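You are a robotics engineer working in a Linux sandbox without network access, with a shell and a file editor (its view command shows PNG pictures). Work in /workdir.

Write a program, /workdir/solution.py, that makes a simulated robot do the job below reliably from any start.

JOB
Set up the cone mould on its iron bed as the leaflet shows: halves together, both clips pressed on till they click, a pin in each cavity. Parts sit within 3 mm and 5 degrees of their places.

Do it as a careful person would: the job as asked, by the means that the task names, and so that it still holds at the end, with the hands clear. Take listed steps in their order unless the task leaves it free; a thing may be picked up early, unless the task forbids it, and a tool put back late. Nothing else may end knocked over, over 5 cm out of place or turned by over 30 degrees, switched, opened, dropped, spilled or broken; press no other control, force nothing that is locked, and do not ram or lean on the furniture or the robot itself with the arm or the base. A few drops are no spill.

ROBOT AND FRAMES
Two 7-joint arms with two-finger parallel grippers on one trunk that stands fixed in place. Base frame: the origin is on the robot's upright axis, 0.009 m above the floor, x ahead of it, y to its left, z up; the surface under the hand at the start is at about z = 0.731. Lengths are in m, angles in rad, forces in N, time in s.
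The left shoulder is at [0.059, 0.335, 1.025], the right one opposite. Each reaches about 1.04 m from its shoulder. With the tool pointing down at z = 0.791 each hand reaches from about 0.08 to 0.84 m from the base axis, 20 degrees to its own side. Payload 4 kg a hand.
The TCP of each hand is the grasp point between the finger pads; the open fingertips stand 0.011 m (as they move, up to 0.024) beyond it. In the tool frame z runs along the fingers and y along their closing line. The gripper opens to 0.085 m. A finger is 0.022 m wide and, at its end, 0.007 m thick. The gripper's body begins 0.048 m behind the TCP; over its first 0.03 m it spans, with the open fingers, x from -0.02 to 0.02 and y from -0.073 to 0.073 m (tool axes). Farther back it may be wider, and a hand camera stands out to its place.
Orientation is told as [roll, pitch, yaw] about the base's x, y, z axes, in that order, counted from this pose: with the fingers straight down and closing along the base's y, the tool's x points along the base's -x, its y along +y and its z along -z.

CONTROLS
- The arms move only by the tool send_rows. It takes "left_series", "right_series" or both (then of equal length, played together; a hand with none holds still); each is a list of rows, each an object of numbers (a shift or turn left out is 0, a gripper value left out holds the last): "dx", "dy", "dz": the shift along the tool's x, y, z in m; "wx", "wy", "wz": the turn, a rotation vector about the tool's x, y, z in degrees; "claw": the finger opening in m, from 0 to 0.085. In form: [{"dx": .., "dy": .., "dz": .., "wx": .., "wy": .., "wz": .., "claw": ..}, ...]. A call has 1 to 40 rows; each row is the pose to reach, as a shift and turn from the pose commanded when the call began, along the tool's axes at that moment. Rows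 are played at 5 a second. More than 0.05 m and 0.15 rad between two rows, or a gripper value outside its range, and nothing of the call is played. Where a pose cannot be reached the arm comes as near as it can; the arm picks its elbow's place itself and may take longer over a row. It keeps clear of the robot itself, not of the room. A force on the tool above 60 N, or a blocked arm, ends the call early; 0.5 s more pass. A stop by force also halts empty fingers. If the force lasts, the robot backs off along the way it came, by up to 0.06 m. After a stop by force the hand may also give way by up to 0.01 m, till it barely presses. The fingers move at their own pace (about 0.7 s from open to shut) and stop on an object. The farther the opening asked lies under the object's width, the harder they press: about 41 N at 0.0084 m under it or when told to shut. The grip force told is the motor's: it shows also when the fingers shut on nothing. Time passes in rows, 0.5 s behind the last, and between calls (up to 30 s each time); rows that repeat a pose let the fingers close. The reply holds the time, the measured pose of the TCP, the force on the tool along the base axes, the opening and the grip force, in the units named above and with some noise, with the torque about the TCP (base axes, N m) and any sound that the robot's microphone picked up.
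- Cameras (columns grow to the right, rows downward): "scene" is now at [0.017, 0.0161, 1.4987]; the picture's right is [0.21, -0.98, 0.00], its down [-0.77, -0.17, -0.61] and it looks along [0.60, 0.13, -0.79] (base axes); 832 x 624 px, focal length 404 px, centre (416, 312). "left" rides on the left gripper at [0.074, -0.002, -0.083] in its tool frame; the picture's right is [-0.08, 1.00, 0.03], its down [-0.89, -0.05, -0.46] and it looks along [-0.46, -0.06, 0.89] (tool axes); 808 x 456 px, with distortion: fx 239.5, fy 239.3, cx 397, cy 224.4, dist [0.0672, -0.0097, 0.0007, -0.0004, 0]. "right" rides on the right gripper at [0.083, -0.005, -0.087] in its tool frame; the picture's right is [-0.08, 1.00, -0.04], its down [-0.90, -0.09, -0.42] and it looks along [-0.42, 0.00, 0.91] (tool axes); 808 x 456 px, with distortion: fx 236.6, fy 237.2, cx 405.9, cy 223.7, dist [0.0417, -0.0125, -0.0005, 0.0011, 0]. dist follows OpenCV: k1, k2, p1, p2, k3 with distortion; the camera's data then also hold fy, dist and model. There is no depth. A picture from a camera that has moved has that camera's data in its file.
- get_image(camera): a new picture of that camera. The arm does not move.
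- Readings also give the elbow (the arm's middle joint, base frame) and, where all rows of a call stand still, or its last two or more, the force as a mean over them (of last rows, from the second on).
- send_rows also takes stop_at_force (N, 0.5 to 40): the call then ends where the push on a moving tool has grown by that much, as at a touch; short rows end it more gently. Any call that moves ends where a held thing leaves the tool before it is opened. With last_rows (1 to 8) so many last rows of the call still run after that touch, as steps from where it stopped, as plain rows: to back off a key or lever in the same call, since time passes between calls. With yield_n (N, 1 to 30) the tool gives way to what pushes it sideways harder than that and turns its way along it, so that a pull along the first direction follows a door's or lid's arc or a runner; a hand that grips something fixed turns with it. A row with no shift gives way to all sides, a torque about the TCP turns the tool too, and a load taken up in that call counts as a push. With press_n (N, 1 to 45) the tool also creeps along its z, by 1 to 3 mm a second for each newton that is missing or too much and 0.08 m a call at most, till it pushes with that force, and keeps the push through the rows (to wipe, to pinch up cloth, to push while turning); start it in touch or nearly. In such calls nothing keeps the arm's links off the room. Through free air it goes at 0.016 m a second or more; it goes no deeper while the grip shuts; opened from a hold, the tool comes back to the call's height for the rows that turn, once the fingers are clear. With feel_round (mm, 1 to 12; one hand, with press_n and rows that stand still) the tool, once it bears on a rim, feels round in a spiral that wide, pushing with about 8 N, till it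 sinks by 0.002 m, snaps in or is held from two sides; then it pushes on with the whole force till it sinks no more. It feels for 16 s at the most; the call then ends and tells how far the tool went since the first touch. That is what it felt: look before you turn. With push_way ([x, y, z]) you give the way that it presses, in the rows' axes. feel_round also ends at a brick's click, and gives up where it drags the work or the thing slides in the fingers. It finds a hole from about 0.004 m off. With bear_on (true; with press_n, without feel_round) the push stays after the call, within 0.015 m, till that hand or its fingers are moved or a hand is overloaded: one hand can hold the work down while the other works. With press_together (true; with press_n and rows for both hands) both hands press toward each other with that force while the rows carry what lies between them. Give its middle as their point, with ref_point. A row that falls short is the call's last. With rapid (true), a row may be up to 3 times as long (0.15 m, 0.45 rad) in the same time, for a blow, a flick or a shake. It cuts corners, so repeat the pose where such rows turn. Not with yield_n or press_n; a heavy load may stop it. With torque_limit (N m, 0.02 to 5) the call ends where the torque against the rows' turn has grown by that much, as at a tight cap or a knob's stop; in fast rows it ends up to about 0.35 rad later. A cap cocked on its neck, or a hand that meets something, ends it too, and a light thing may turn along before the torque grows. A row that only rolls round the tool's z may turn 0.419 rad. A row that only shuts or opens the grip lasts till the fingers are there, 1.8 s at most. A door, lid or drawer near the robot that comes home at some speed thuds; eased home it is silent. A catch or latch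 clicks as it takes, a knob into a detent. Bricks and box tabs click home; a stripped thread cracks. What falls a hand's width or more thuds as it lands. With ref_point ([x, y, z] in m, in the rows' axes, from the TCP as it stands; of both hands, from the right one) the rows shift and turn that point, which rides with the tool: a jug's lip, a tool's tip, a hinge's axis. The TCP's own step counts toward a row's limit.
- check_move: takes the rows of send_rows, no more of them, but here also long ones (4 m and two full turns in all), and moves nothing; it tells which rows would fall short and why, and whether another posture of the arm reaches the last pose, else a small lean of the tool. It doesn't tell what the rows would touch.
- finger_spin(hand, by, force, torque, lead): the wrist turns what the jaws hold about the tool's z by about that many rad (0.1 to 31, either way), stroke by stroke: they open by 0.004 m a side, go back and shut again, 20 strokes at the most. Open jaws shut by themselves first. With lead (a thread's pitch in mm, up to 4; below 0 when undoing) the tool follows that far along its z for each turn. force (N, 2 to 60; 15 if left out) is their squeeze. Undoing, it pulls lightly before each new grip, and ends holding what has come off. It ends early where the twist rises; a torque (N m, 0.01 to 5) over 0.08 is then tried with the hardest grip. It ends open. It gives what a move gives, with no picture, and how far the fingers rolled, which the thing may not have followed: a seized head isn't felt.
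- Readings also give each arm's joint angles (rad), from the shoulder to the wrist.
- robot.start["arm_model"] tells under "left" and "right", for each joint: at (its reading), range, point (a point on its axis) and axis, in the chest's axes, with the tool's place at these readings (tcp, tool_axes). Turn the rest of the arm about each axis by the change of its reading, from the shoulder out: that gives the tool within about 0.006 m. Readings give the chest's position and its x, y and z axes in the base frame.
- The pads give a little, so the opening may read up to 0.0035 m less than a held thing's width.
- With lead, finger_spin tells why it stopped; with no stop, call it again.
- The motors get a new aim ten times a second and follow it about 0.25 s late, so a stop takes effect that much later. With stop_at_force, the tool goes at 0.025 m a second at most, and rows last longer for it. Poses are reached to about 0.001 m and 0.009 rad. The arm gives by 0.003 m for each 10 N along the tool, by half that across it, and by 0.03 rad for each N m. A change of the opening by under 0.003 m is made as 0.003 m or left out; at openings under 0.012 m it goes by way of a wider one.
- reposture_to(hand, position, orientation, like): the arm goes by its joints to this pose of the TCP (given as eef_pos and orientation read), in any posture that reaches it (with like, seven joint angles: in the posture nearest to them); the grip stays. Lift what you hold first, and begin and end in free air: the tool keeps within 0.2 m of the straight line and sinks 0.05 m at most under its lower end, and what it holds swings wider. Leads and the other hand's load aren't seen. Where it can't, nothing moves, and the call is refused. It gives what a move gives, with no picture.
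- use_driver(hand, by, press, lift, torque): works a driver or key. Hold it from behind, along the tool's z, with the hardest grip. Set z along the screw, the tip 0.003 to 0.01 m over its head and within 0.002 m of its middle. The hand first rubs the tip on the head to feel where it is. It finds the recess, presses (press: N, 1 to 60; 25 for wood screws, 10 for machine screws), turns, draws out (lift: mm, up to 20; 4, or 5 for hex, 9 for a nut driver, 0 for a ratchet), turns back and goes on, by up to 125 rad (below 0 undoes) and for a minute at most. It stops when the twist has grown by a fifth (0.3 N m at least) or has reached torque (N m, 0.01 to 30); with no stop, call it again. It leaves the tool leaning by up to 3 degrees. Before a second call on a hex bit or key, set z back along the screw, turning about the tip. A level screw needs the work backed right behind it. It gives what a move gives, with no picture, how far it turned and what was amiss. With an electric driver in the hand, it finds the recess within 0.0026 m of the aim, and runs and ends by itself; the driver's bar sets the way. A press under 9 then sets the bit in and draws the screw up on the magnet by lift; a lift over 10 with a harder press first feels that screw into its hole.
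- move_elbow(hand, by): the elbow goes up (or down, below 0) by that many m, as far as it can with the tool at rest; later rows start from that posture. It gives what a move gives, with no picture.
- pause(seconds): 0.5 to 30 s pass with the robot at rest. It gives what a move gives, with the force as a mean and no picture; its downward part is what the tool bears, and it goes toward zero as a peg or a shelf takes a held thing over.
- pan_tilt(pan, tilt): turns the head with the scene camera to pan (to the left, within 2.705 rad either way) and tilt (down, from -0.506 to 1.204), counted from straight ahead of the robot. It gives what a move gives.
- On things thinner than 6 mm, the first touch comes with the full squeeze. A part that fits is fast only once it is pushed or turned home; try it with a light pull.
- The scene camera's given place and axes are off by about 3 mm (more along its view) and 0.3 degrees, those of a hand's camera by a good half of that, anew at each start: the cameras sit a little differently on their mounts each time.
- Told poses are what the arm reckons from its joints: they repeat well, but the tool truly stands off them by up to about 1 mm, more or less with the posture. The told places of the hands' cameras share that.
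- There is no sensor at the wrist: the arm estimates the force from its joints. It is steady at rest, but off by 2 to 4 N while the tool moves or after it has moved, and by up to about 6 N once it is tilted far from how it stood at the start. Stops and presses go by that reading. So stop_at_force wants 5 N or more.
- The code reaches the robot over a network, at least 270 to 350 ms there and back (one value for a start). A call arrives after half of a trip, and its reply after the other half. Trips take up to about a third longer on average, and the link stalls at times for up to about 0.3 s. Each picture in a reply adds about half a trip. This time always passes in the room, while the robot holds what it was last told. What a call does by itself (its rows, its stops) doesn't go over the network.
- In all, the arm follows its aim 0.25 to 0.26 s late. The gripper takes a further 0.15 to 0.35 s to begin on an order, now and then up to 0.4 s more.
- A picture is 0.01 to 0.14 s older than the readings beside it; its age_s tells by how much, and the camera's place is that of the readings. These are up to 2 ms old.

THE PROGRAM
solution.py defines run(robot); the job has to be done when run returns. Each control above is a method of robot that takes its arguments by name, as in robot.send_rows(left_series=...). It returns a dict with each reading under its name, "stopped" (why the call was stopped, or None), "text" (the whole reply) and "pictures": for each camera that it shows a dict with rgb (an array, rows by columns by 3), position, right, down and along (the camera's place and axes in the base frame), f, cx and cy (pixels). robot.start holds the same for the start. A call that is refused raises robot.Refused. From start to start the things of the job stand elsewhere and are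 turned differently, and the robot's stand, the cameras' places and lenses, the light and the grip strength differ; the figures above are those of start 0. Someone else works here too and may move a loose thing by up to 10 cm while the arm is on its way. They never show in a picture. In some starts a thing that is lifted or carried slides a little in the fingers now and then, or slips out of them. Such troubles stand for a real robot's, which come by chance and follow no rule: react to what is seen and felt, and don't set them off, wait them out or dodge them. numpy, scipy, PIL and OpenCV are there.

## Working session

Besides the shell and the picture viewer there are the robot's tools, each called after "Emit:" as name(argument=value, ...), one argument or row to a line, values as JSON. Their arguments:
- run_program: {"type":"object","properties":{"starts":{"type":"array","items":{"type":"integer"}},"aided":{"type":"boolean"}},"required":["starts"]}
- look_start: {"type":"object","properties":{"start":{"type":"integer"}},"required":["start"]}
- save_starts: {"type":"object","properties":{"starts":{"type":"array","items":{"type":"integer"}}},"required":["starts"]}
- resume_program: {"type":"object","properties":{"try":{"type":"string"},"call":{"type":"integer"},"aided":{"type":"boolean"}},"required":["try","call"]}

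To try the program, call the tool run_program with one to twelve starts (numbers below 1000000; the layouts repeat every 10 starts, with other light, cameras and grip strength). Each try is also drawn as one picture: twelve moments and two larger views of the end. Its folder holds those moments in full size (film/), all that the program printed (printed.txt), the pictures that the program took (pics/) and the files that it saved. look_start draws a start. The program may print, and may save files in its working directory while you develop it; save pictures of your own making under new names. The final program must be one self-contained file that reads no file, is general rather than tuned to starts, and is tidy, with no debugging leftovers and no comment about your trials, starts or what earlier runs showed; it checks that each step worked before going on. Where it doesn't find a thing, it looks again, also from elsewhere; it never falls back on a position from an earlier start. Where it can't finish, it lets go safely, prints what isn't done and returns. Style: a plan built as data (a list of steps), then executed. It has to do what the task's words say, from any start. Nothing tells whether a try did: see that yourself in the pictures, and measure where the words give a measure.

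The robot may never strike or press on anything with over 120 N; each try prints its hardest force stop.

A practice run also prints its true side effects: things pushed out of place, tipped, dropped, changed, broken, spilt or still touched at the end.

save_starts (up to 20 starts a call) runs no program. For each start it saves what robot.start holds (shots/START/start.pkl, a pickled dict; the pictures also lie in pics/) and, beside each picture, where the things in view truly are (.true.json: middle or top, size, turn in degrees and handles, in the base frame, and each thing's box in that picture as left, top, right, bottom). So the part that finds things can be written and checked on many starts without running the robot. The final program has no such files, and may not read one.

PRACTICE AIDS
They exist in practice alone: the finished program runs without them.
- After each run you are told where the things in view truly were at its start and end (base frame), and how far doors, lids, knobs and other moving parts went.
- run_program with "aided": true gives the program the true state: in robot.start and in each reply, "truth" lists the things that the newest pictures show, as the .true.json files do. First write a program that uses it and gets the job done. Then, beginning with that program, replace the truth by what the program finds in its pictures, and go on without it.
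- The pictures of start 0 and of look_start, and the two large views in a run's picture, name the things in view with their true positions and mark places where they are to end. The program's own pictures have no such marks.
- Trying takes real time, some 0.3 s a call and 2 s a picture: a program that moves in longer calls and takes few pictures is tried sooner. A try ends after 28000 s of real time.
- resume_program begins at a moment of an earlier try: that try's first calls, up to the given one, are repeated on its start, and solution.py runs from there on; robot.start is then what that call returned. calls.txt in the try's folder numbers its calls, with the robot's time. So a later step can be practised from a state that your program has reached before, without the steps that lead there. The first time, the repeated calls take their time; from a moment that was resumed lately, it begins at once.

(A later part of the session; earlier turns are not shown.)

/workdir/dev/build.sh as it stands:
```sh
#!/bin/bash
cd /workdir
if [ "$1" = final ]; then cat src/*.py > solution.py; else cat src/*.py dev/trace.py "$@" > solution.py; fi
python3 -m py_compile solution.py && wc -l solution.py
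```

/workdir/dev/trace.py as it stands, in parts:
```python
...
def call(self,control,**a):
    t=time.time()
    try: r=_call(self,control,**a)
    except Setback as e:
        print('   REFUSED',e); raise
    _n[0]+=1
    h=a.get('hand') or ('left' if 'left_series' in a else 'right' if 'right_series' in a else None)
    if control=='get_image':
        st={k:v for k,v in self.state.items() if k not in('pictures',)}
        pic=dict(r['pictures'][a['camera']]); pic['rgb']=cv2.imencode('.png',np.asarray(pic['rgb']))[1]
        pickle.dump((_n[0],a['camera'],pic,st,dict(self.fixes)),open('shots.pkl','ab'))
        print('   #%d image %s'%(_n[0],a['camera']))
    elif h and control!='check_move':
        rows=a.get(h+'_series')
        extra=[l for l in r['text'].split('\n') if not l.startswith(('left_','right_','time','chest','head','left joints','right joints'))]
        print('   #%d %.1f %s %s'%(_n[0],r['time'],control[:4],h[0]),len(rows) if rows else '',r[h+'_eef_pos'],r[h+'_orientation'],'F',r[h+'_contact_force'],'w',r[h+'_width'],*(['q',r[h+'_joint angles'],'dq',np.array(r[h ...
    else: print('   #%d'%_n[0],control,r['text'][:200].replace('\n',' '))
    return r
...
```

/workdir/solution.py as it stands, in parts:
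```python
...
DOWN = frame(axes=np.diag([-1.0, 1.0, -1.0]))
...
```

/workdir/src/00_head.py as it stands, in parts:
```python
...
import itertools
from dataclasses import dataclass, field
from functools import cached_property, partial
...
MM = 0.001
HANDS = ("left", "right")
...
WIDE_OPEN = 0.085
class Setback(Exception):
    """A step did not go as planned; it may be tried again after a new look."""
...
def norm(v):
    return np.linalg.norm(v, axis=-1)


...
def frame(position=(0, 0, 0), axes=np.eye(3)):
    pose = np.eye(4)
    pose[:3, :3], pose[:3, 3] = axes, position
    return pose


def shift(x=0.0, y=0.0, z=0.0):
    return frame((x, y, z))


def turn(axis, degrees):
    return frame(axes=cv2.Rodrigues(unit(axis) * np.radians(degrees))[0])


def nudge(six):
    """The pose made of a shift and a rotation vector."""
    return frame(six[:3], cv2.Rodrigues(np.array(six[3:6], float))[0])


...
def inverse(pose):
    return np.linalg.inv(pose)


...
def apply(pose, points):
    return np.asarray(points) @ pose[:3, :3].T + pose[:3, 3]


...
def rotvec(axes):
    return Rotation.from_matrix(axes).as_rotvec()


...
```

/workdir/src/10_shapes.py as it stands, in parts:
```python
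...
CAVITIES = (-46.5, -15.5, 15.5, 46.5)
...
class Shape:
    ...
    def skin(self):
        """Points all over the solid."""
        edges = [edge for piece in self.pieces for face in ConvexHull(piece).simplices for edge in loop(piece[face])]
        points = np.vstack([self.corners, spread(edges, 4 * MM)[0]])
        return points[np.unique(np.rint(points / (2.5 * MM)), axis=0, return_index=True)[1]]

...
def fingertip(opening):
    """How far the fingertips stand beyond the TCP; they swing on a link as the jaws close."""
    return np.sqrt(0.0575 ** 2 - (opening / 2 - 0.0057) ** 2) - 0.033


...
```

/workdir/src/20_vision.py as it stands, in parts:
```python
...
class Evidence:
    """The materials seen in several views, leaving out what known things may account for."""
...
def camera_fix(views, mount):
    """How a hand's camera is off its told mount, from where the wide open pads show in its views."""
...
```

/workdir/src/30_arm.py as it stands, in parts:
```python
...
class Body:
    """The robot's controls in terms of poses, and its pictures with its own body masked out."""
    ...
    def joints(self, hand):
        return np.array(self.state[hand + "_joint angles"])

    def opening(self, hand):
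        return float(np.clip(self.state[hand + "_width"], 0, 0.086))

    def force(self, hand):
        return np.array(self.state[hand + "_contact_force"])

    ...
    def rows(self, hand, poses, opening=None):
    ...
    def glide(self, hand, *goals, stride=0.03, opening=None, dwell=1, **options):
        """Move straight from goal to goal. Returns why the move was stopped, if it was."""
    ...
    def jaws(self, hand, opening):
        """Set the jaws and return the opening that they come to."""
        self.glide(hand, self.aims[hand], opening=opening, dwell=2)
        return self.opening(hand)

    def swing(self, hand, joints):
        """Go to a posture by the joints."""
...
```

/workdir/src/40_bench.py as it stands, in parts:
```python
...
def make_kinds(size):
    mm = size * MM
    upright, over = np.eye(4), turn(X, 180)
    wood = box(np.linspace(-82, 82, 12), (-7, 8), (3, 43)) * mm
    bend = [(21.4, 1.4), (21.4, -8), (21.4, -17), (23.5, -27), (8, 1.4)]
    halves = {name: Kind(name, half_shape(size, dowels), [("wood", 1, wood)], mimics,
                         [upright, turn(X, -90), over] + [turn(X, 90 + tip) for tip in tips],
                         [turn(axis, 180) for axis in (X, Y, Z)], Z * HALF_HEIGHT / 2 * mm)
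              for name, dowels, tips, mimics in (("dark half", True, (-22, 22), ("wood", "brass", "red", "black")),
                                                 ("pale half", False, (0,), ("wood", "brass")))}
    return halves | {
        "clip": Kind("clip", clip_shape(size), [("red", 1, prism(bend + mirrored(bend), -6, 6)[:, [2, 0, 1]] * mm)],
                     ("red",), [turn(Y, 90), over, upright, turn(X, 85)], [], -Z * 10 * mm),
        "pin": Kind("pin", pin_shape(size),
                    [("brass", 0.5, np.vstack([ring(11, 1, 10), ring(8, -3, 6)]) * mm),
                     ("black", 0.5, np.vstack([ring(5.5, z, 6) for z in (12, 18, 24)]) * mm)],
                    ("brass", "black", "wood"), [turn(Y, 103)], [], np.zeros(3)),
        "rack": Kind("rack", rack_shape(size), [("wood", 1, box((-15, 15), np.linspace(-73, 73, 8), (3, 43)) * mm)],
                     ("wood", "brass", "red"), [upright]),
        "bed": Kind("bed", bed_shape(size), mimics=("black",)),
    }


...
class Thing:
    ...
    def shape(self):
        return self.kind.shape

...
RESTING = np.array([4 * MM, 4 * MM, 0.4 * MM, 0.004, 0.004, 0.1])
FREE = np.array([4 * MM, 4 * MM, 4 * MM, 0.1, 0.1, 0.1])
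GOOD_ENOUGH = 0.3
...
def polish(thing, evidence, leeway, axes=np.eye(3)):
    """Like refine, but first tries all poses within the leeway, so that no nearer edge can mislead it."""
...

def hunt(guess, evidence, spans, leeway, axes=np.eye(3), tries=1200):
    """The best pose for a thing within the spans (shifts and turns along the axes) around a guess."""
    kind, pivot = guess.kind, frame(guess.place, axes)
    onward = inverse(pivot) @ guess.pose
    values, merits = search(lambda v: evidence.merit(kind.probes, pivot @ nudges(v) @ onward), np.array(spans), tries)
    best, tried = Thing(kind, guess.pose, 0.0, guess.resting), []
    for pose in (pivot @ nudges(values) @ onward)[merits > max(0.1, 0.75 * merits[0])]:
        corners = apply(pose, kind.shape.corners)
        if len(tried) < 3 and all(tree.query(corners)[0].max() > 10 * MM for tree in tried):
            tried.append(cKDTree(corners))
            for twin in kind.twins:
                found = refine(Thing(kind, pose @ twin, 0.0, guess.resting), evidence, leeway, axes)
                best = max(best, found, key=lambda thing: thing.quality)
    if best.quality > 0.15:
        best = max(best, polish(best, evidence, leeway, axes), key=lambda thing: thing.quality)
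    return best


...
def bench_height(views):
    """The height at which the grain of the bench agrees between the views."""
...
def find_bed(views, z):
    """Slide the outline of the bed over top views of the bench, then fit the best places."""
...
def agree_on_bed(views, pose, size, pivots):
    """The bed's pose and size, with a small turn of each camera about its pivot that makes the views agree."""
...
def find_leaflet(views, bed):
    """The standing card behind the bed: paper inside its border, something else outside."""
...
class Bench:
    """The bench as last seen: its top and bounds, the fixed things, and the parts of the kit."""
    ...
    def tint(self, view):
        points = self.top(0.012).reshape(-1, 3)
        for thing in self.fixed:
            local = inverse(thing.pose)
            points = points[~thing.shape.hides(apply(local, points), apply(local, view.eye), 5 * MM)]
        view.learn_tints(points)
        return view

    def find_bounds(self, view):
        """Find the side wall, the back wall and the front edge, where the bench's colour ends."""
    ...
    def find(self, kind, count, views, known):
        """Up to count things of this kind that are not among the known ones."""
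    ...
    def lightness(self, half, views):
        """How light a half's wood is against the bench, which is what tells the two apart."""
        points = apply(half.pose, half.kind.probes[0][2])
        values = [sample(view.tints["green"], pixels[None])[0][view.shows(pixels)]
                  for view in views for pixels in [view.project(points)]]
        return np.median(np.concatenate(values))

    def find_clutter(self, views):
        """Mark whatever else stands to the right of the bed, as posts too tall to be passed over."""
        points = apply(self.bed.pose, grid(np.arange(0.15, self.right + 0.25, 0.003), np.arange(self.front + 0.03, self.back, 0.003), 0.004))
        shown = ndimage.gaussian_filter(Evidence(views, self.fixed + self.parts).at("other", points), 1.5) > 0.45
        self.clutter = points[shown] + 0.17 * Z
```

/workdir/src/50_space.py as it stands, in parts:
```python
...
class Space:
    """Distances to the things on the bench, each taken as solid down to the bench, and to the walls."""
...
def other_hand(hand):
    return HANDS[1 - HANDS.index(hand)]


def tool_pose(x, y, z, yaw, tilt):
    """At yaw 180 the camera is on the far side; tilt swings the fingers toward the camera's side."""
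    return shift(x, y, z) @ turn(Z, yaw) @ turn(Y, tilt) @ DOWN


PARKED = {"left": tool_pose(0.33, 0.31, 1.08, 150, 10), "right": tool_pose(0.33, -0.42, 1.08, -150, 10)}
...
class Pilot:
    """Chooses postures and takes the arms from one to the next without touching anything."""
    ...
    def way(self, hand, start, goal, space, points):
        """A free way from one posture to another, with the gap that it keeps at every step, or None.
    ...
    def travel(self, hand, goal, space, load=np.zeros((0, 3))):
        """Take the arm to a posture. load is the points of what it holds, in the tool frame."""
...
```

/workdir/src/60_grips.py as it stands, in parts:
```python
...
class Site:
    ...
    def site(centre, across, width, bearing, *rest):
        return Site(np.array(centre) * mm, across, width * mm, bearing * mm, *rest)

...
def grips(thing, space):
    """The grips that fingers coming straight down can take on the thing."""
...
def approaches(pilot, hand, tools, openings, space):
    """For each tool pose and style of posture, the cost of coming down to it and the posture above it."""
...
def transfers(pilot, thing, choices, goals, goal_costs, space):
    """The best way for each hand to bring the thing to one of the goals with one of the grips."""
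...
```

View /workdir/pics/a.png

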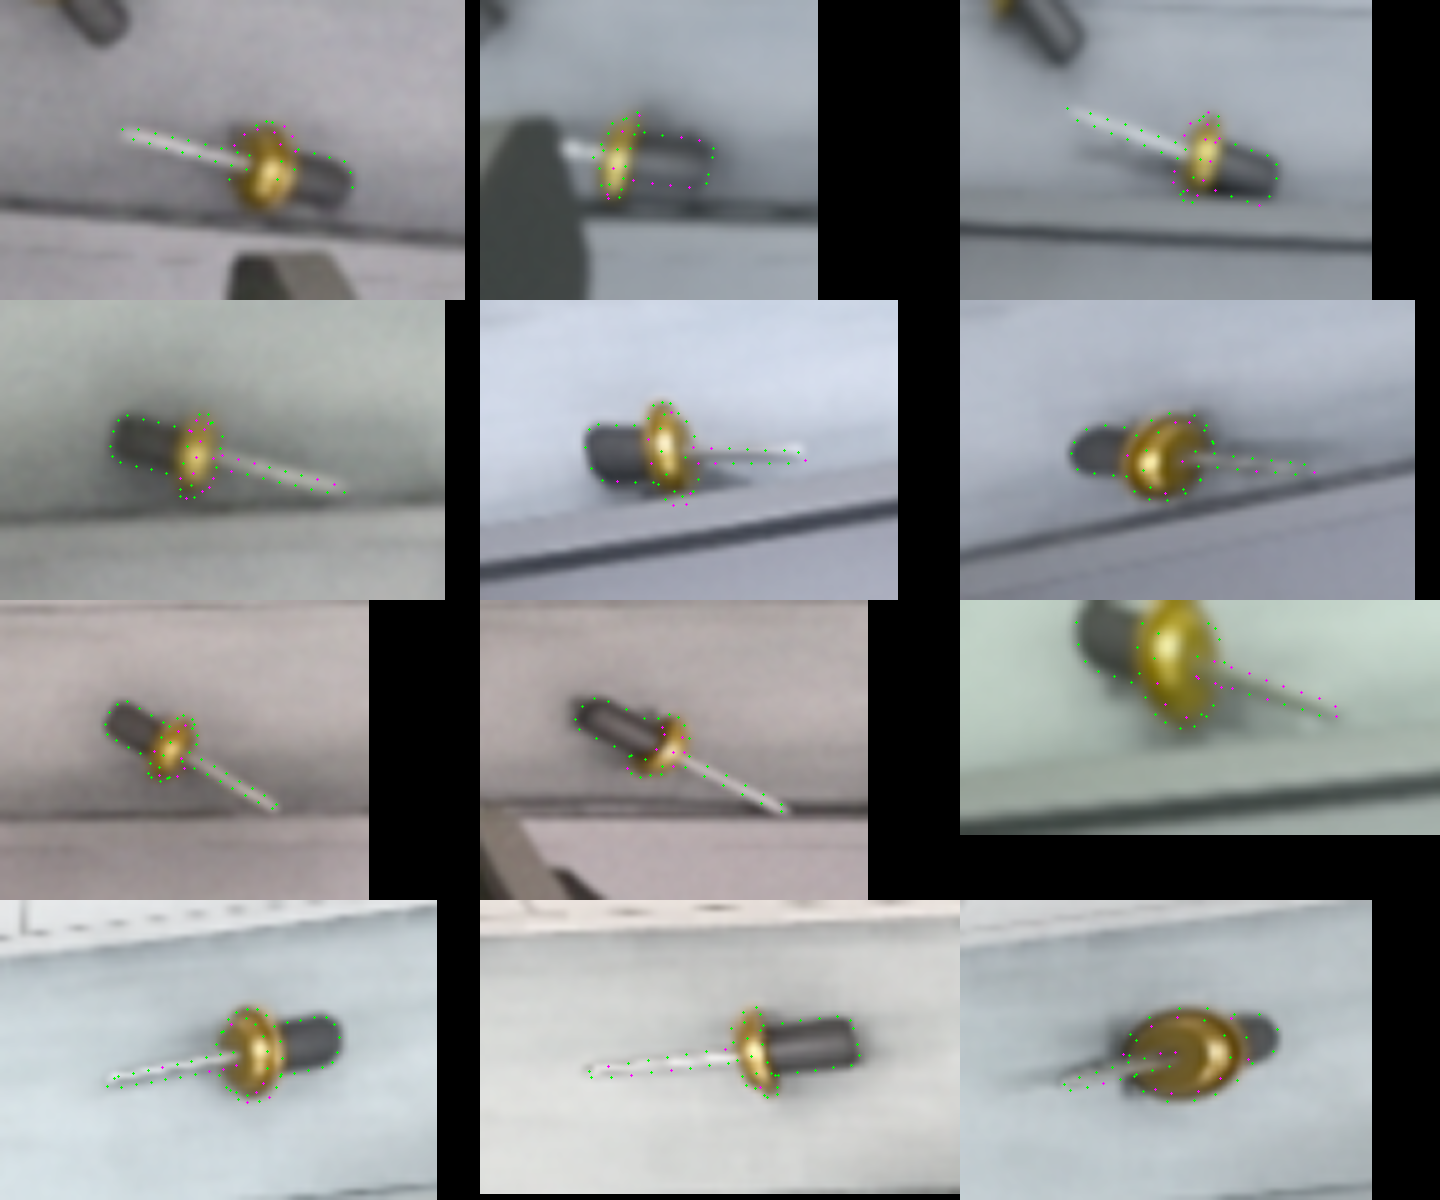

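```bash
cd /workdir && cat > src/70_job.py <<'E'
# ---------------------------------------------------------------------------------------------
# Looking around and handling parts
# ---------------------------------------------------------------------------------------------

KIT = {"dark half": 1, "pale half": 1, "clip": 2, "pin": 4}
LOOKOUTS = {"left": [(0.45, 0.28), (0.74, 0.30), (0.68, 0.03)], "right": [(0.48, -0.38), (0.72, -0.25), (0.42, -0.06)]}
TOUCH = 8.0


def misfit(thing, pose):
    """How far, and by how many degrees, a thing is from a pose; turns that change nothing don't count."""
    step = inverse(pose) @ thing.pose
    twins = {"clip": (0, 180), "pin": range(0, 360, 1)}.get(thing.kind.name, (0,))
    turned = min(np.arccos(np.clip((np.trace(step @ turn(Z, twin)) - 2) / 2, -1, 1)) for twin in twins)
    return norm(thing.place - apply(pose, thing.kind.heart)), np.degrees(turned)


class Fitter:
    """Keeps track of the bench and moves parts about on it, with one hand at a time."""

    def __init__(self, robot):
        self.body = Body(robot)
        self.pilot = Pilot(self.body)
        self.bench, self.hand = None, HANDS[0]
        self.load, self.width = None, 0.0

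    @property
    def tool(self):
        return self.body.pose(self.hand)

    def others(self, *things):
        return [thing for thing in self.bench.fixed + self.bench.parts if thing not in things]

    def space(self, *without):
        return Space(self.bench, self.others(*without))

    def look(self):
        return self.bench.tint(self.body.look(self.hand))

    def overview(self, aside=(0, 0)):
        """Pictures of the whole bench, from the head and from both hands. Begins and ends parked."""
        views = [self.body.look("scene")]
        for hand, spots in LOOKOUTS.items():
            for x, y in np.add(spots, aside):
                self.body.glide(hand, tool_pose(x, y, 1.04, 180, 25), stride=0.045, opening=WIDE_OPEN)
                views.append(self.body.look(hand))
            self.body.glide(hand, PARKED[hand], stride=0.045)
        return views

    def survey(self):
        """Find the fixed things, correct the cameras' mounts on the way, and find the parts."""
        body = self.body
        for hand in HANDS:
            body.swing(hand, self.pilot.parked[hand])
        views = self.overview()
        for hand in HANDS:
            body.fixes[hand] = camera_fix([view for view in views if view.camera == hand], body.mounts[hand])
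        for view in views:
            view.pose = view.told @ body.fixes[view.camera]
        pose, size, quality = find_bed(views, bench_height(views))
        if quality < GOOD_ENOUGH:
            raise Setback("the bed is not to be seen")
        pivots = {hand: inverse(body.mounts[hand])[:3, 3] for hand in HANDS} | {"scene": np.zeros(3)}
        pose, size, swivels = agree_on_bed(views, pose, size, pivots)
        body.fixes = {camera: body.fixes[camera] @ swivel for camera, swivel in swivels.items()}
        bench = self.bench = Bench(pose, size)
        for view in views:
            view.pose = view.told @ body.fixes[view.camera]
        bench.find_bounds(views[0])
        bench.fixed.append(find_leaflet([bench.tint(view) for view in views], pose))
        bench.fixed += bench.find(bench.kinds["rack"], 1, [bench.tint(view) for view in views], bench.fixed)
        self.take_stock(views)

    def take_stock(self, views):
        """Find all parts that are not mounted yet."""
        bench = self.bench
        left = {name: count - sum(thing.kind.name == name for thing in bench.fixed) for name, count in KIT.items()}
        names = [name for name in ("dark half", "pale half") if left[name]]
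        halves = bench.find(bench.kinds["pale half"], len(names), views, bench.fixed) if names else []
        halves.sort(key=lambda half: bench.lightness(half, views))
        bench.parts = [replace(half, kind=bench.kinds[name]) for half, name in zip(halves[::-1], names[::-1])]
        for name in ("clip", "pin"):
            if left[name]:
                bench.parts += bench.find(bench.kinds[name], left[name], views, self.others())
        bench.find_clutter(views)

    def track(self, thing, views, span=0.012):
        """The thing as these views show it, near where it was last seen."""
        spans = (span, span, 0, 0, 0, 25 * span) if thing.resting else (span, span, 2 * MM, 0.1, 0.1, 25 * span)
        leeway = RESTING if thing.resting else FREE * (1, 1, 0.3, 0.6, 0.6, 1)
        return hunt(thing, Evidence(views, self.others(thing)), spans, leeway, twins=False)

    def park(self, hand):
        if np.abs(self.body.joints(hand) - self.pilot.parked[hand]).max() > 0.3:
            self.pilot.travel(hand, self.pilot.parked[hand], self.space())

    def go_above(self, hand, joints):
        """Bring a hand to a posture, with the other one out of the way."""
        self.park(other_hand(hand))
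        self.hand = hand
        load = apply(self.load.pose, self.load.shape.skin[::3]) if self.load else np.zeros((0, 3))
        self.pilot.travel(hand, joints, self.space(), load)

    def move(self, *goals, **options):
        stopped = self.body.glide(self.hand, *goals, **options)
        if stopped:
            raise Setback(f"the hand was stopped: {stopped}")

    def line_up(self, goal, **options):
        """Move exactly to a pose in free air. Returns the correction that aims near it need."""
        self.move(goal, **options)
        lag = goal @ inverse(self.tool)
        return lag

    def lift(self, height=HOVER):
        self.move(shift(z=height) @ self.body.aims[self.hand], stride=0.015)

    def pick_up(self, transfer):
        thing, grip, body = transfer.thing, transfer.grip, self.body
        if body.opening(transfer.hand) < 0.08:
            body.jaws(transfer.hand, WIDE_OPEN)
        self.go_above(transfer.hand, transfer.above_thing)
        seen = self.track(thing, [self.look()])
        print("seen", thing.kind.name, seen.quality, misfit(seen, thing.pose))
        if seen.quality < GOOD_ENOUGH or np.greater(misfit(seen, thing.pose), (6 * MM, 10)).any():
            raise Setback(f"the {thing.kind.name} is no longer where it was")
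        goal = seen.pose @ grip.tool
        lag = self.line_up(shift(z=0.035) @ goal, opening=grip.opening, stride=0.01, dwell=3)
        self.move(lag @ goal, stop_at_force=TOUCH)
        self.width = body.jaws(self.hand, grip.site.width - 0.011)
        if abs(self.width - grip.site.width + MM) > 3.5 * MM:
            raise Setback(f"the jaws missed the {thing.kind.name}")
        self.bench.parts.remove(thing)
        self.load = Thing(thing.kind, grip.held, resting=False)
        self.lift()

    def check_load(self, view):
        """See how the part now sits between the fingers."""
        tool = self.tool
        seen = hunt(replace(self.load, pose=tool @ self.load.pose), Evidence([view], self.others()),
                    (0.01, 0, 0.01, 0, 0.3, 0), (3 * MM, 0.3 * MM, 3 * MM, 0.01, 0.1, 0.01), tool[:3, :3], twins=False)
        step = inverse(tool @ self.load.pose) @ seen.pose
        print("load", seen.quality, step[:3, 3] / MM, np.degrees(rotvec(step[:3, :3])))
        if seen.quality < 0.2:
            raise Setback(f"the {seen.kind.name} is not in the hand as it should be")
        self.load = replace(seen, pose=inverse(tool) @ seen.pose)

    def holding_at(self, pose):
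        return pose @ inverse(self.load.pose)

    def let_go(self, wider=6 * MM):
        self.body.jaws(self.hand, self.width + wider)
        self.load = None
        self.lift()


E
python3 - <<'E'
s=open('src/40_bench.py').read()
s=s.replace("tries=1200):\n    \"\"\"The best pose","tries=1200, twins=True):\n    \"\"\"The best pose").replace("for twin in kind.twins:","for twin in kind.twins[:None if twins else 1]:")
s=s.replace("best, tried = Thing(kind, guess.pose, 0.0, guess.resting), []","best, tried = replace(guess, quality=0.0) if twins else polish(guess, evidence, leeway, axes), []")
open('src/40_bench.py','w').write(s)
s=open('src/00_head.py').read().replace("dataclass, field","dataclass, field, replace");open('src/00_head.py','w').write(s)
E
cat >> dev/trace.py <<'E'
def logged(f):
    def run(robot):
        import sys,traceback
        out=sys.stdout; sys.stdout=open('log.txt','w',buffering=1)
        pickle.dump({k:v for k,v in robot.start.items()},open('start.pkl','wb'))
        try: f(robot)
        except Exception as e: traceback.print_exc(file=sys.stdout); print('EXC',repr(e),file=out)
        sys.stdout.close(); sys.stdout=out
    return run
E
cat > dev/x4.py <<'E'
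def seat(B,n,x=0):
    mm=B.size*MM
    return B.bed.pose@{'dark half':shift(0,10.3*mm,10*mm),'pale half':shift(0,-9.7*mm,10*mm)@turn(Z,180)}.get(n,shift(x*mm,.3*mm,56*mm))
def reach(F,tools,opening,sp):
    tools=np.array(tools);o=[]
    for h in HANDS:
        c,q=approaches(F.pilot,h,tools,np.full(len(tools),opening),sp);c=c+.3*np.abs(q-F.body.joints(h)).max(-1)
        i,j=np.unravel_index(c.argmin(),c.shape);o.append((c[i,j],h,i,q[i,j]))
    c,h,i,q=min(o,key=lambda x:x[0]);print('reach',c,h,i);assert np.isfinite(c)
    F.go_above(h,q);return tools[i]
def fetch(F,n,goals):
    opts=[];goals=np.array(goals)
    for th in [p for p in F.bench.parts if p.kind.name==n]:
        sp=F.space(th)
        opts+=transfers(F.pilot,th,[g for g in grips(th,sp) if g.site.mounts],goals,np.zeros(len(goals)),sp)
    t=min(opts,key=lambda t:t.cost);print('FETCH',n,t.cost,t.hand)
    F.pick_up(t);F.go_above(t.hand,t.above_goal);F.check_load(F.look());return t.goal
@logged
def run(robot):
    F=Fitter(robot);F.survey();B=F.bench;b=F.body;mm=B.size*MM
    bs=lambda *v:frame(B.bed.pose[:3,:3]@np.array(v)*MM)
    rel=lambda S:print('   rel',(inverse(S)@F.tool@F.load.pose)[:3,3]/MM)
    rack=B.fixed[2]
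    T=reach(F,[rack.pose@shift(.06,0,.07)@turn(Z,a)@DOWN for a in(90,-90)],.02,F.space())
    b.jaws(F.hand,.02);w=b.opening(F.hand)
    for d in(4,9,14,20,30):
        A=shift(z=46*mm-d*MM+fingertip(w)-.07)@T;b.glide(F.hand,A,stride=.01)
        b.glide(F.hand,bs(-35,0,0)@A,stride=.001,stop_at_force=6)
        print('THICK',d,(apply(inverse(rack.pose),F.tool[:3,3])[0]-17*mm-w/2)/MM);b.glide(F.hand,A)
    F.lift(.12)
    S=seat(B,'dark half');fetch(F,'dark half',[S])
    lag=F.line_up(F.holding_at(bs(0,-58,30)@S));F.move(lag@F.holding_at(bs(0,-58,1.2)@S),stop_at_force=8);rel(S)
    b.glide(F.hand,lag@F.holding_at(bs(0,3,1.2)@S),stop_at_force=8);rel(S)
    b.glide(F.hand,shift(z=-.004)@b.aims[F.hand],stop_at_force=6,stride=.001);rel(S)
    F.let_go(.015);B.fixed.append(Thing(B.kinds['dark half'],S));b.jaws(F.hand,.085)
    t=F.track(B.fixed[-1],[F.look()]);print('DARK',t.quality,(inverse(S)@t.pose)[:3,3]/MM)
    S=seat(B,'pale half');fetch(F,'pale half',[bs(0,-24,0)@S])
    lag=F.line_up(F.holding_at(bs(0,-38,30)@S));F.move(lag@F.holding_at(bs(0,-38,1.2)@S),stop_at_force=8);rel(S)
    b.glide(F.hand,lag@F.holding_at(bs(0,-24,1.2)@S),stop_at_force=8);rel(S)
    b.glide(F.hand,shift(z=-.004)@b.aims[F.hand],stop_at_force=6,stride=.001);rel(S)
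    F.let_go(.005);B.fixed.append(Thing(B.kinds['pale half'],bs(0,-24,0)@S));b.jaws(F.hand,.085)
    t=F.track(B.fixed[-1],[F.look()]);print('PALE',t.quality,(inverse(S)@t.pose)[:3,3]/MM)
E
dev/build.sh dev/x4.py
```

```text
1687 solution.py
```

Emit:
run_program(
  starts=[32],
)

```text
start 32: the program ran to its end; ended at 213 s after 76 calls; force stops 0; side effects: none; picture: runs/007_start32/film.png
truly, at the start (base frame, m): dark mould half middle [0.465, -0.27, 0.762], turned 18.0 degrees; pale mould half middle [0.735, 0.054, 0.762], turned -57.0 degrees; piercing pin middle [0.487, -0.036, 0.754], turned -156.0 degrees; piercing pin middle [0.929, 0.168, 0.754], turned 81.0 degrees; piercing pin middle [0.518, 0.054, 0.754], turned 5.0 degrees; piercing pin middle [0.752, -0.093, 0.754], turned 10.0 degrees; red spring clip middle [0.63, -0.273, 0.747], turned -155.0 degrees; red spring clip middle [0.608, -0.392, 0.747], turned 19.0 degrees; ring burr middle [0.546, -0.49, 0.75], turned -119.0 degrees; burr spindle middle [0.696, -0.535, 0.815], turned -93.0 degrees
truly, at the end (base frame, m): dark mould half middle [0.657, -0.099, 0.772], turned -93.0 degrees; pale mould half middle [0.618, -0.097, 0.772], turned -93.0 degrees; piercing pin middle [0.487, -0.036, 0.754], turned -156.0 degrees; piercing pin middle [0.929, 0.168, 0.754], turned 81.0 degrees; piercing pin middle [0.518, 0.054, 0.754], turned 5.0 degrees; piercing pin middle [0.752, -0.093, 0.754], turned 10.0 degrees; red spring clip middle [0.63, -0.273, 0.747], turned -155.0 degrees; red spring clip middle [0.608, -0.392, 0.747], turned 19.0 degrees; mould leaflet middle [0.937, -0.114, 0.878], turned -96.0 degrees; ring burr middle [0.546, -0.49, 0.75],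 turned -119.0 degrees; powder drawer middle [0.539, -0.619, 0.756], turned -146.0 degrees
```

```bash
cd /workdir && tail -n +18 runs/007_start32/log.txt | cut -c1-200
```

```text
reach 0.4803914746356434 left 0
   #18 50.0 repo r  [0.3294, -0.4204, 1.0801] [0.0, 0.178, -2.62] F [-0.4, -0.3, -1.0] w 0.0852 q [-0.061, -0.159, 0.36, 1.901, -0.091, 1.286, 0.962] dq [ 0.009 -0.002  0.012  0.002  0.    -0.002  0.0
   #19 54.8 send l 17 [0.6807, 0.2315, 0.8726] [-0.003, -0.001, 3.096] F [-0.7, -0.1, 0.3] w 0.0852 
   #20 56.4 repo l  [0.6808, 0.2314, 0.8731] [-0.003, -0.001, 3.096] F [-1.1, 0.5, -0.6] w 0.0852 q [0.159, 0.908, 0.005, 0.99, 0.0, 1.246, -0.11] dq [ 0.002 -0.001  0.006  0.004 -0.006 -0.003  0.003]
   #21 58.6 send l 3 [0.6809, 0.2312, 0.8734] [-0.003, -0.001, 3.096] F [-1.1, 0.4, -0.7] w 0.0204 
   #22 61.0 send l 8 [0.6815, 0.2314, 0.8048] [-0.003, -0.001, 3.096] F [-0.8, 0.4, 0.6] w 0.0204 
   #23 69.1 send l 36 [0.6831, 0.2664, 0.8051] [-0.003, -0.001, 3.096] F [2.1, 0.0, 1.0] w 0.0204 {'stop_at_force': 6}
THICK 4 67.90026016837984
   #24 70.5 send l 3 [0.6807, 0.2308, 0.8051] [-0.005, -0.001, 3.096] F [-0.4, 0.5, -1.0] w 0.0204 
   #25 71.8 send l 2 [0.681, 0.231, 0.7999] [-0.003, -0.001, 3.096] F [0.4, 1.0, 1.0] w 0.0204 
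   #26 79.9 send l 36 [0.6828, 0.2662, 0.8002] [-0.003, -0.001, 3.096] F [-1.0, -1.6, 0.6] w 0.0204 {'stop_at_force': 6}
THICK 9 67.6616293657171
   #27 81.3 send l 3 [0.681, 0.2315, 0.7995] [-0.003, -0.001, 3.096] F [-0.2, 0.9, -0.3] w 0.0204 
   #28 82.5 send l 2 [0.6815, 0.2318, 0.7952] [-0.003, -0.001, 3.096] F [-0.2, 1.5, 0.2] w 0.0204 
   #29 90.5 send l 36 [0.683, 0.2661, 0.7946] [-0.003, -0.001, 3.096] F [-1.2, -1.7, -0.1] w 0.0204 {'stop_at_force': 6}
THICK 14 67.54267905561932
   #30 92.0 send l 3 [0.6809, 0.231, 0.795] [-0.003, -0.001, 3.096] F [-0.6, 0.7, -0.5] w 0.0204 
   #31 93.2 send l 2 [0.6816, 0.2312, 0.7889] [-0.003, -0.001, 3.096] F [-1.2, -0.5, 0.5] w 0.0204 
   #32 101.2 send l 36 [0.6827, 0.2664, 0.7892] [-0.003, -0.001, 3.096] F [-0.7, -0.8, -0.3] w 0.0204 {'stop_at_force': 6}
THICK 20 67.80096132097262
   #33 102.6 send l 3 [0.6813, 0.2312, 0.7893] [-0.003, -0.001, 3.096] F [1.0, 0.7, -1.2] w 0.0204 
   #34 103.8 send l 2 [0.6813, 0.2315, 0.779] [-0.003, -0.001, 3.096] F [0.4, 0.0, 0.0] w 0.0204 
   #35 112.0 send l 36 [0.6831, 0.2661, 0.7788] [-0.003, -0.001, 3.096] F [-0.9, -0.3, 0.1] w 0.0204 {'stop_at_force': 6}
THICK 30 67.46722768308149
   #36 113.4 send l 3 [0.6806, 0.2313, 0.7789] [-0.003, -0.001, 3.096] F [0.3, 1.6, -0.9] w 0.0204 
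   #37 116.0 send l 9 [0.6815, 0.2312, 0.8995] [-0.003, 0.0, 3.096] F [-0.3, 0.1, -1.2] w 0.0204 
FETCH dark half 0.6536234337196788 right
   #38 123.7 send l 17 [0.3297, 0.31, 1.0795] [0.002, 0.176, 2.618] F [-0.7, -1.1, -0.1] w 0.0204 
   #39 125.5 repo l  [0.3297, 0.3099, 1.0799] [0.002, 0.175, 2.62] F [-0.2, 0.5, -0.5] w 0.0204 q [0.25, -0.22, 0.218, 1.948, -0.038, 1.255, 0.499] dq [-0.023  0.002 -0.017 -0.002 -0.007  0.002  0.007
   #40 129.6 send r 13 [0.4665, -0.2644, 0.8511] [0.004, -0.258, -2.817] F [-1.5, -1.7, -1.0] w 0.0852 
   #41 image right
seen dark half 0.8586567381544207 (np.float64(0.0010237799437718758), np.float64(0.06349148279789724))
   #42 132.6 send r 7 [0.4671, -0.2645, 0.8216] [0.0, -0.262, -2.815] F [-0.1, -0.3, 0.1] w 0.0444 
   #43 135.0 send r 3 [0.4683, -0.2647, 0.7866] [0.002, -0.26, -2.822] F [-1.9, 0.0, -0.1] w 0.0444 {'stop_at_force': 8.0}
   #44 137.0 send r 3 [0.4681, -0.2647, 0.7868] [0.002, -0.258, -2.822] F [-2.3, 0.0, 0.6] w 0.02 
   #45 139.0 send r 6 [0.4679, -0.265, 0.8518] [0.002, -0.258, -2.822] F [-0.4, -0.3, -2.7] w 0.02 
   #46 144.6 send r 20 [0.6609, -0.1023, 0.8615] [0.002, -0.259, 1.527] F [-0.8, -0.5, -1.4] w 0.02 
   #47 146.8 repo r  [0.6616, -0.1024, 0.8619] [0.002, -0.265, 1.524] F [0.2, -1.0, -2.0] w 0.02 q [0.251, 0.895, 0.028, 1.093, -0.311, 1.1, -1.717] dq [ 0.006  0.001  0.017 -0.002 -0.019  0.005  0.01
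   #48 image right
load 0.7632791053992113 [-1.3   -0.079 -0.755] [0.216 0.51  0.042]
   #49 149.1 send r 4 [0.6031, -0.1006, 0.8275] [0.003, -0.255, 1.524] F [0.2, -0.3, -1.7] w 0.02 
   #50 151.2 send r 2 [0.6033, -0.1013, 0.7978] [0.004, -0.246, 1.522] F [0.5, 0.1, 0.7] w 0.02 {'stop_at_force': 8}
   rel [  0.863 -58.241   0.677]
   #51 154.7 send r 4 [0.6619, -0.103, 0.7975] [0.012, -0.246, 1.522] F [-6.5, -0.3, 0.4] w 0.02 {'stop_at_force': 8}
   rel [-0.117 -0.012  0.381]
   #52 156.6 send r 5 [0.6621, -0.1036, 0.797] [0.014, -0.248, 1.522] F [-2.5, 0.0, 0.1] w 0.02 {'stop_at_force': 6} stopped in row 5 (right hand): the force on the tool changed by as much as was aske
   rel [ 0.376  0.118 -0.108]
   #53 158.4 send r 3 [0.6621, -0.1035, 0.797] [0.014, -0.248, 1.522] F [-1.4, 0.3, 0.0] w 0.0348 
   #54 160.4 send r 6 [0.662, -0.1026, 0.8613] [0.014, -0.248, 1.522] F [-0.8, -0.2, -0.9] w 0.0348 
   #55 162.4 send r 3 [0.662, -0.1026, 0.8611] [0.014, -0.248, 1.522] F [-0.9, -0.3, -0.9] w 0.0852 
   #56 image right
DARK 0.7874300510962917 [0.04  0.166 0.224]
FETCH pale half 0.49021906301655144 left
   #57 168.2 send l 3 [0.3299, 0.31, 1.0799] [0.002, 0.175, 2.618] F [-1.4, 0.2, 1.6] w 0.0852 
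   #58 175.2 send r 27 [0.3299, -0.4194, 1.0794] [0.001, 0.173, -2.622] F [1.4, 0.1, 0.6] w 0.0852 
   #59 177.1 repo r  [0.3297, -0.4195, 1.0804] [0.001, 0.173, -2.622] F [1.0, 0.4, -1.0] w 0.0852 q [-0.094, -0.155, 0.323, 1.897, -0.093, 1.288, 0.956] dq [-0.024  0.002 -0.025 -0.002 -0.002  0.    -
   #60 183.0 send l 22 [0.7327, 0.0565, 0.8507] [-0.003, 0.262, 2.136] F [-0.2, 0.6, -0.8] w 0.0852 
   #61 image left
seen pale half 0.877368029448742 (np.float64(0.0005276904059762863), np.float64(0.15246558409342892))
   #62 185.8 send l 6 [0.7331, 0.0577, 0.8216] [0.002, 0.258, 2.138] F [-1.6, 0.3, 0.2] w 0.0444 
   #63 188.3 send l 3 [0.7324, 0.0568, 0.7863] [-0.005, 0.264, 2.136] F [0.0, -0.3, 0.4] w 0.0444 {'stop_at_force': 8.0}
   #64 190.3 send l 3 [0.7327, 0.0566, 0.7863] [-0.009, 0.26, 2.136] F [-0.9, -1.5, -1.3] w 0.02 
   #65 192.3 send l 6 [0.7327, 0.0577, 0.8514] [-0.01, 0.258, 2.136] F [-1.1, -1.5, -1.8] w 0.02 
   #66 196.1 send l 11 [0.6174, -0.0925, 0.8612] [0.0, 0.265, 1.524] F [-0.8, -1.1, -0.6] w 0.02 
   #67 197.6 repo l  [0.617, -0.0927, 0.8614] [0.0, 0.265, 1.524] F [-0.1, -0.9, -1.6] w 0.02 q [0.55, 1.005, 0.014, 0.855, -0.267, 1.164, 1.166] dq [ 0.002 -0.002  0.007  0.002 -0.009 -0.002  0.005] 
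   #68 image left
load 0.7367800964458233 [ 0.353 -0.111  0.714] [ 0.155 -0.48   0.309]
   #69 199.7 send l 3 [0.6036, -0.0917, 0.8255] [0.0, 0.272, 1.518] F [-1.1, 0.0, -0.9] w 0.02 
   #70 201.9 send l 2 [0.6035, -0.092, 0.7968] [-0.009, 0.27, 1.515] F [-0.2, -1.9, 1.8] w 0.02 {'stop_at_force': 8}
   rel [-0.045 37.574  1.257]
   #71 203.5 send l 2 [0.6171, -0.0917, 0.7964] [-0.007, 0.27, 1.516] F [-2.1, -0.7, -0.6] w 0.02 {'stop_at_force': 8}
   rel [ 0.877 24.091  0.856]
   #72 205.4 send l 5 [0.6174, -0.0928, 0.7963] [-0.007, 0.27, 1.516] F [-1.7, 1.1, 3.9] w 0.02 {'stop_at_force': 6}
   rel [-0.208 23.741  0.756]
   #73 207.7 send l 3 [0.6173, -0.0928, 0.7963] [-0.009, 0.27, 1.515] F [-0.8, 0.0, -0.4] w 0.0248 
   #74 209.7 send l 6 [0.617, -0.0928, 0.8578] [-0.009, 0.27, 1.515] F [-0.5, -0.6, -0.9] w 0.0248 
   #75 212.1 send l 3 [0.6169, -0.0928, 0.8574] [-0.009, 0.27, 1.515] F [-0.5, -0.6, -0.9] w 0.0852 
   #76 image left
PALE 0.8727965757220472 [ 0.143 23.754  0.463]
```

```bash
cd /workdir && python3 - <<'E'
s=open('dev/trace.py').read()
a=s.index("        print('   #%d %.1f");b=s.index("    else: print('   #%d'%")
s=s[:a]+'''        err=''
        if rows:
            l=rows[-1];A=self.aims[h]@nudge(np.r_[l['dx'],l['dy'],l['dz'],np.radians([l['wx'],l['wy'],l['wz']])]);err='e%s'%((self.pose(h)-A)[:3,3]*1e3).round(1)
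        print('   #%d %.0f %s %s'%(_n[0],r['time'],control[:4],h[0]),len(rows) if rows else '',(np.array(r[h+'_eef_pos'])*1e3).round(1),err,'F',np.round(r[h+'_contact_force']).astype(int),'w%.1f'%(r[h+'_width']*1e3),*['%s=%s'%(k[:5],v) for k,v in a.items() if k not in('hand','position','orientation','like') and 'series' not in k],*[x.replace('the force on the tool changed by as much as was asked','TOUCH') for x in extra],*[k for k in r if k not in self.robot.start and k!='stopped'])
'''+s[b:]
s=s.replace("a.get('hand') or","a.get('hand') or")
open('dev/trace.py','w').write(s)
s=open('dev/x4.py').read()
s=s.replace("rack=B.fixed[2]","rack=B.fixed[2];rack.pose[:3,:3]=B.bed.pose[:3,:3]")
s+='''
    pale=B.fixed[-1];dark=B.fixed[-2];bed=B.bed.pose
    o=.08;tools=[]
    for yaw in(0,180):
        for tilt in(0,10):
            tools.append(bed@shift(0,-19.7*mm-.03,10*mm+.004)@turn(X,15)@shift(y=o/2)@turn(Z,yaw)@turn(Y,tilt)@DOWN@shift(z=-fingertip(o)))
    T=reach(F,tools,o,F.space());b.jaws(F.hand,o)
    F.move(T,stop_at_force=8)
    for d in(15,19,22,25,28,30,31):
        if b.glide(F.hand,bs(0,d,0)@T,stop_at_force=8,stride=.002):break
    F.lift();t=F.track(replace(pale,pose=bs(0,-5,0)@S),[F.look()]) if B.fixed.remove(pale) is None else 0;print('PALE',t.quality,(inverse(S)@t.pose)[:3,3]/MM)
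    B.fixed.append(replace(pale,pose=S))
    T=reach(F,[bed@shift(0,0,27*mm+fingertip(.04))@turn(Z,yaw)@DOWN for yaw in(0,180)],.065,F.space());b.jaws(F.hand,.065)
    F.move(T,stop_at_force=8);print('SQ',b.jaws(F.hand,.025),40*mm);b.jaws(F.hand,.065);F.lift();F.look()
    for x in(-74,74):
        S=seat(B,'clip',x);S=fetch(F,'clip',[S,S@turn(Z,180)])
        F.move(F.holding_at(bs(0,0,36)@S),stride=.01);rel(S)
        for d in(25,18,12,8,4,2,0):
            st=b.glide(F.hand,F.holding_at(bs(0,0,d)@S),stop_at_force=12,stride=.002);rel(S)
            if st:break
        F.look()
        if x>0:
            for d in(0,-1,-2,-3,-4,-6,-8):
                if b.force(F.hand)[2]<40: b.glide(F.hand,F.holding_at(bs(0,0,d)@S),stride=.001);rel(S)
            b.glide(F.hand,F.holding_at(S))
        F.let_go(.012);B.fixed.append(Thing(B.kinds['clip'],S,resting=False));b.jaws(F.hand,.085)
        t=polish(B.fixed[-1],Evidence([F.look()],B.fixed[:-1]),FREE);print('CLIP',t.quality,(inverse(S)@t.pose)[:3,3]/MM)
        if x<0:
            T=reach(F,[S@shift(z=.012+.0237)@turn(Z,yaw)@DOWN for yaw in range(0,360,45)],.0,F.space());b.jaws(F.hand,0)
            F.move(T);b.glide(F.hand,bs(0,0,-14)@T,stop_at_force=6,stride=.001)
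            for f in(10,15,20,25,30,35,40,45): b.glide(F.hand,b.pose(F.hand),press_n=f,dwell=4);b.aims[F.hand]=b.pose(F.hand);print((inverse(S)@F.tool)[:3,3]/MM-(0,0,23.7+2.4))
            F.lift()
    for x in CAVITIES[:0:-1]:
        S=seat(B,'pin',x);S=fetch(F,'pin',[S@turn(Z,a) for a in range(0,360,15)])
        F.move(F.holding_at(bs(0,0,55)@S),stride=.01);rel(S)
        for d in(10,3,1,0):
            st=b.glide(F.hand,F.holding_at(bs(0,0,d)@S),stop_at_force=8);rel(S)
            if st:break
        F.look()
        F.let_go(.005);B.fixed.append(Thing(B.kinds['pin'],S,resting=False));b.jaws(F.hand,.085)
        t=polish(B.fixed[-1],Evidence([F.look()],B.fixed[:-1]),FREE);print('PIN',t.quality,(inverse(S)@t.pose)[:3,3]/MM,misfit(t,S))
'''
open('dev/x4.py','w').write(s)
E
dev/build.sh dev/x4.py
```

```text
1731 solution.py
```

Emit:
run_program(
  starts=[32],
)

```text
start 32: the program ran to its end; ended at 36 s after 17 calls; force stops 0; side effects: none; picture: runs/008_start32/film.png
truly, at the start (base frame, m): dark mould half middle [0.465, -0.27, 0.762], turned 18.0 degrees; pale mould half middle [0.735, 0.054, 0.762], turned -57.0 degrees; piercing pin middle [0.487, -0.036, 0.754], turned -156.0 degrees; piercing pin middle [0.929, 0.168, 0.754], turned 81.0 degrees; piercing pin middle [0.518, 0.054, 0.754], turned 5.0 degrees; piercing pin middle [0.752, -0.093, 0.754], turned 10.0 degrees; red spring clip middle [0.63, -0.273, 0.747], turned -155.0 degrees; red spring clip middle [0.608, -0.392, 0.747], turned 19.0 degrees; ring burr middle [0.546, -0.49, 0.75], turned -119.0 degrees; burr spindle middle [0.696, -0.535, 0.815], turned -93.0 degrees
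truly, at the end (base frame, m): dark mould half middle [0.465, -0.27, 0.762], turned 18.0 degrees; pale mould half middle [0.735, 0.054, 0.762], turned -57.0 degrees; piercing pin middle [0.487, -0.036, 0.754], turned -156.0 degrees; piercing pin middle [0.929, 0.168, 0.754], turned 81.0 degrees; piercing pin middle [0.518, 0.054, 0.754], turned 5.0 degrees; piercing pin middle [0.752, -0.093, 0.754], turned 10.0 degrees; red spring clip middle [0.63, -0.273, 0.747], turned -155.0 degrees; red spring clip middle [0.608, -0.392, 0.747], turned 19.0 degrees; ring burr middle [0.546, -0.49, 0.75], turned -119.0 degrees; powder drawer middle [0.539, -0.619, 0.756], turned -146.0 degrees
EXC AssertionError()
```

```bash
cd /workdir && grep THICK runs/008_start32/log.txt; sed -n '/^PALE/,$p' runs/008_start32/log.txt | grep -v ' repo \| image ' | cut -c1-170 | head -150
```

```text
(no output)
```

```bash
cd /workdir && sed -i 's/shift(.06,0,.07)/shift(-.06,0,.07)/; s/bs(-35,0,0)@A/bs(35,0,0)@A/; s/(apply(inverse(rack.pose)/(-apply(inverse(rack.pose)/' dev/x4.py && dev/build.sh dev/x4.py
```

```text
1731 solution.py
```

Emit:
run_program(
  starts=[32],
)

```text
start 32: the program ran to its end; ended at 130 s after 45 calls; force stops 0; side effects: none; picture: runs/009_start32/film.png
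truly, at the start (base frame, m): dark mould half middle [0.465, -0.27, 0.762], turned 18.0 degrees; pale mould half middle [0.735, 0.054, 0.762], turned -57.0 degrees; piercing pin middle [0.487, -0.036, 0.754], turned -156.0 degrees; piercing pin middle [0.929, 0.168, 0.754], turned 81.0 degrees; piercing pin middle [0.518, 0.054, 0.754], turned 5.0 degrees; piercing pin middle [0.752, -0.093, 0.754], turned 10.0 degrees; red spring clip middle [0.63, -0.273, 0.747], turned -155.0 degrees; red spring clip middle [0.608, -0.392, 0.747], turned 19.0 degrees; ring burr middle [0.546, -0.49, 0.75], turned -119.0 degrees; burr spindle middle [0.696, -0.535, 0.815], turned -93.0 degrees
truly, at the end (base frame, m): dark mould half middle [0.465, -0.266, 0.762], turned 23.0 degrees; pale mould half middle [0.735, 0.054, 0.762], turned -57.0 degrees; piercing pin middle [0.487, -0.036, 0.754], turned -156.0 degrees; piercing pin middle [0.929, 0.168, 0.754], turned 81.0 degrees; piercing pin middle [0.518, 0.054, 0.754], turned 5.0 degrees; piercing pin middle [0.752, -0.093, 0.754], turned 10.0 degrees; red spring clip middle [0.63, -0.273, 0.747], turned -155.0 degrees; red spring clip middle [0.608, -0.392, 0.747], turned 19.0 degrees; ring burr middle [0.546, -0.49, 0.75], turned -119.0 degrees; burr spindle middle [0.696, -0.535, 0.815], turned -93.0 degrees; powder drawer middle [0.539, -0.619, 0.756], turned -146.0 degrees
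EXC Setback('the hand was stopped: stopped in row 6 (right hand): the held thing left the tool; the commanded pose is now the measured one')
```

```bash
cd /workdir && grep THICK runs/009_start32/log.txt; sed -n '/^PALE/,$p' runs/009_start32/log.txt | grep -v ' repo \| image ' | cut -c1-170 | head -150
```

```text
THICK 4 -0.6186178647766896
THICK 9 10.402142942671965
THICK 14 12.908787863804054
THICK 20 12.899369146545707
THICK 30 13.11798467737229
```

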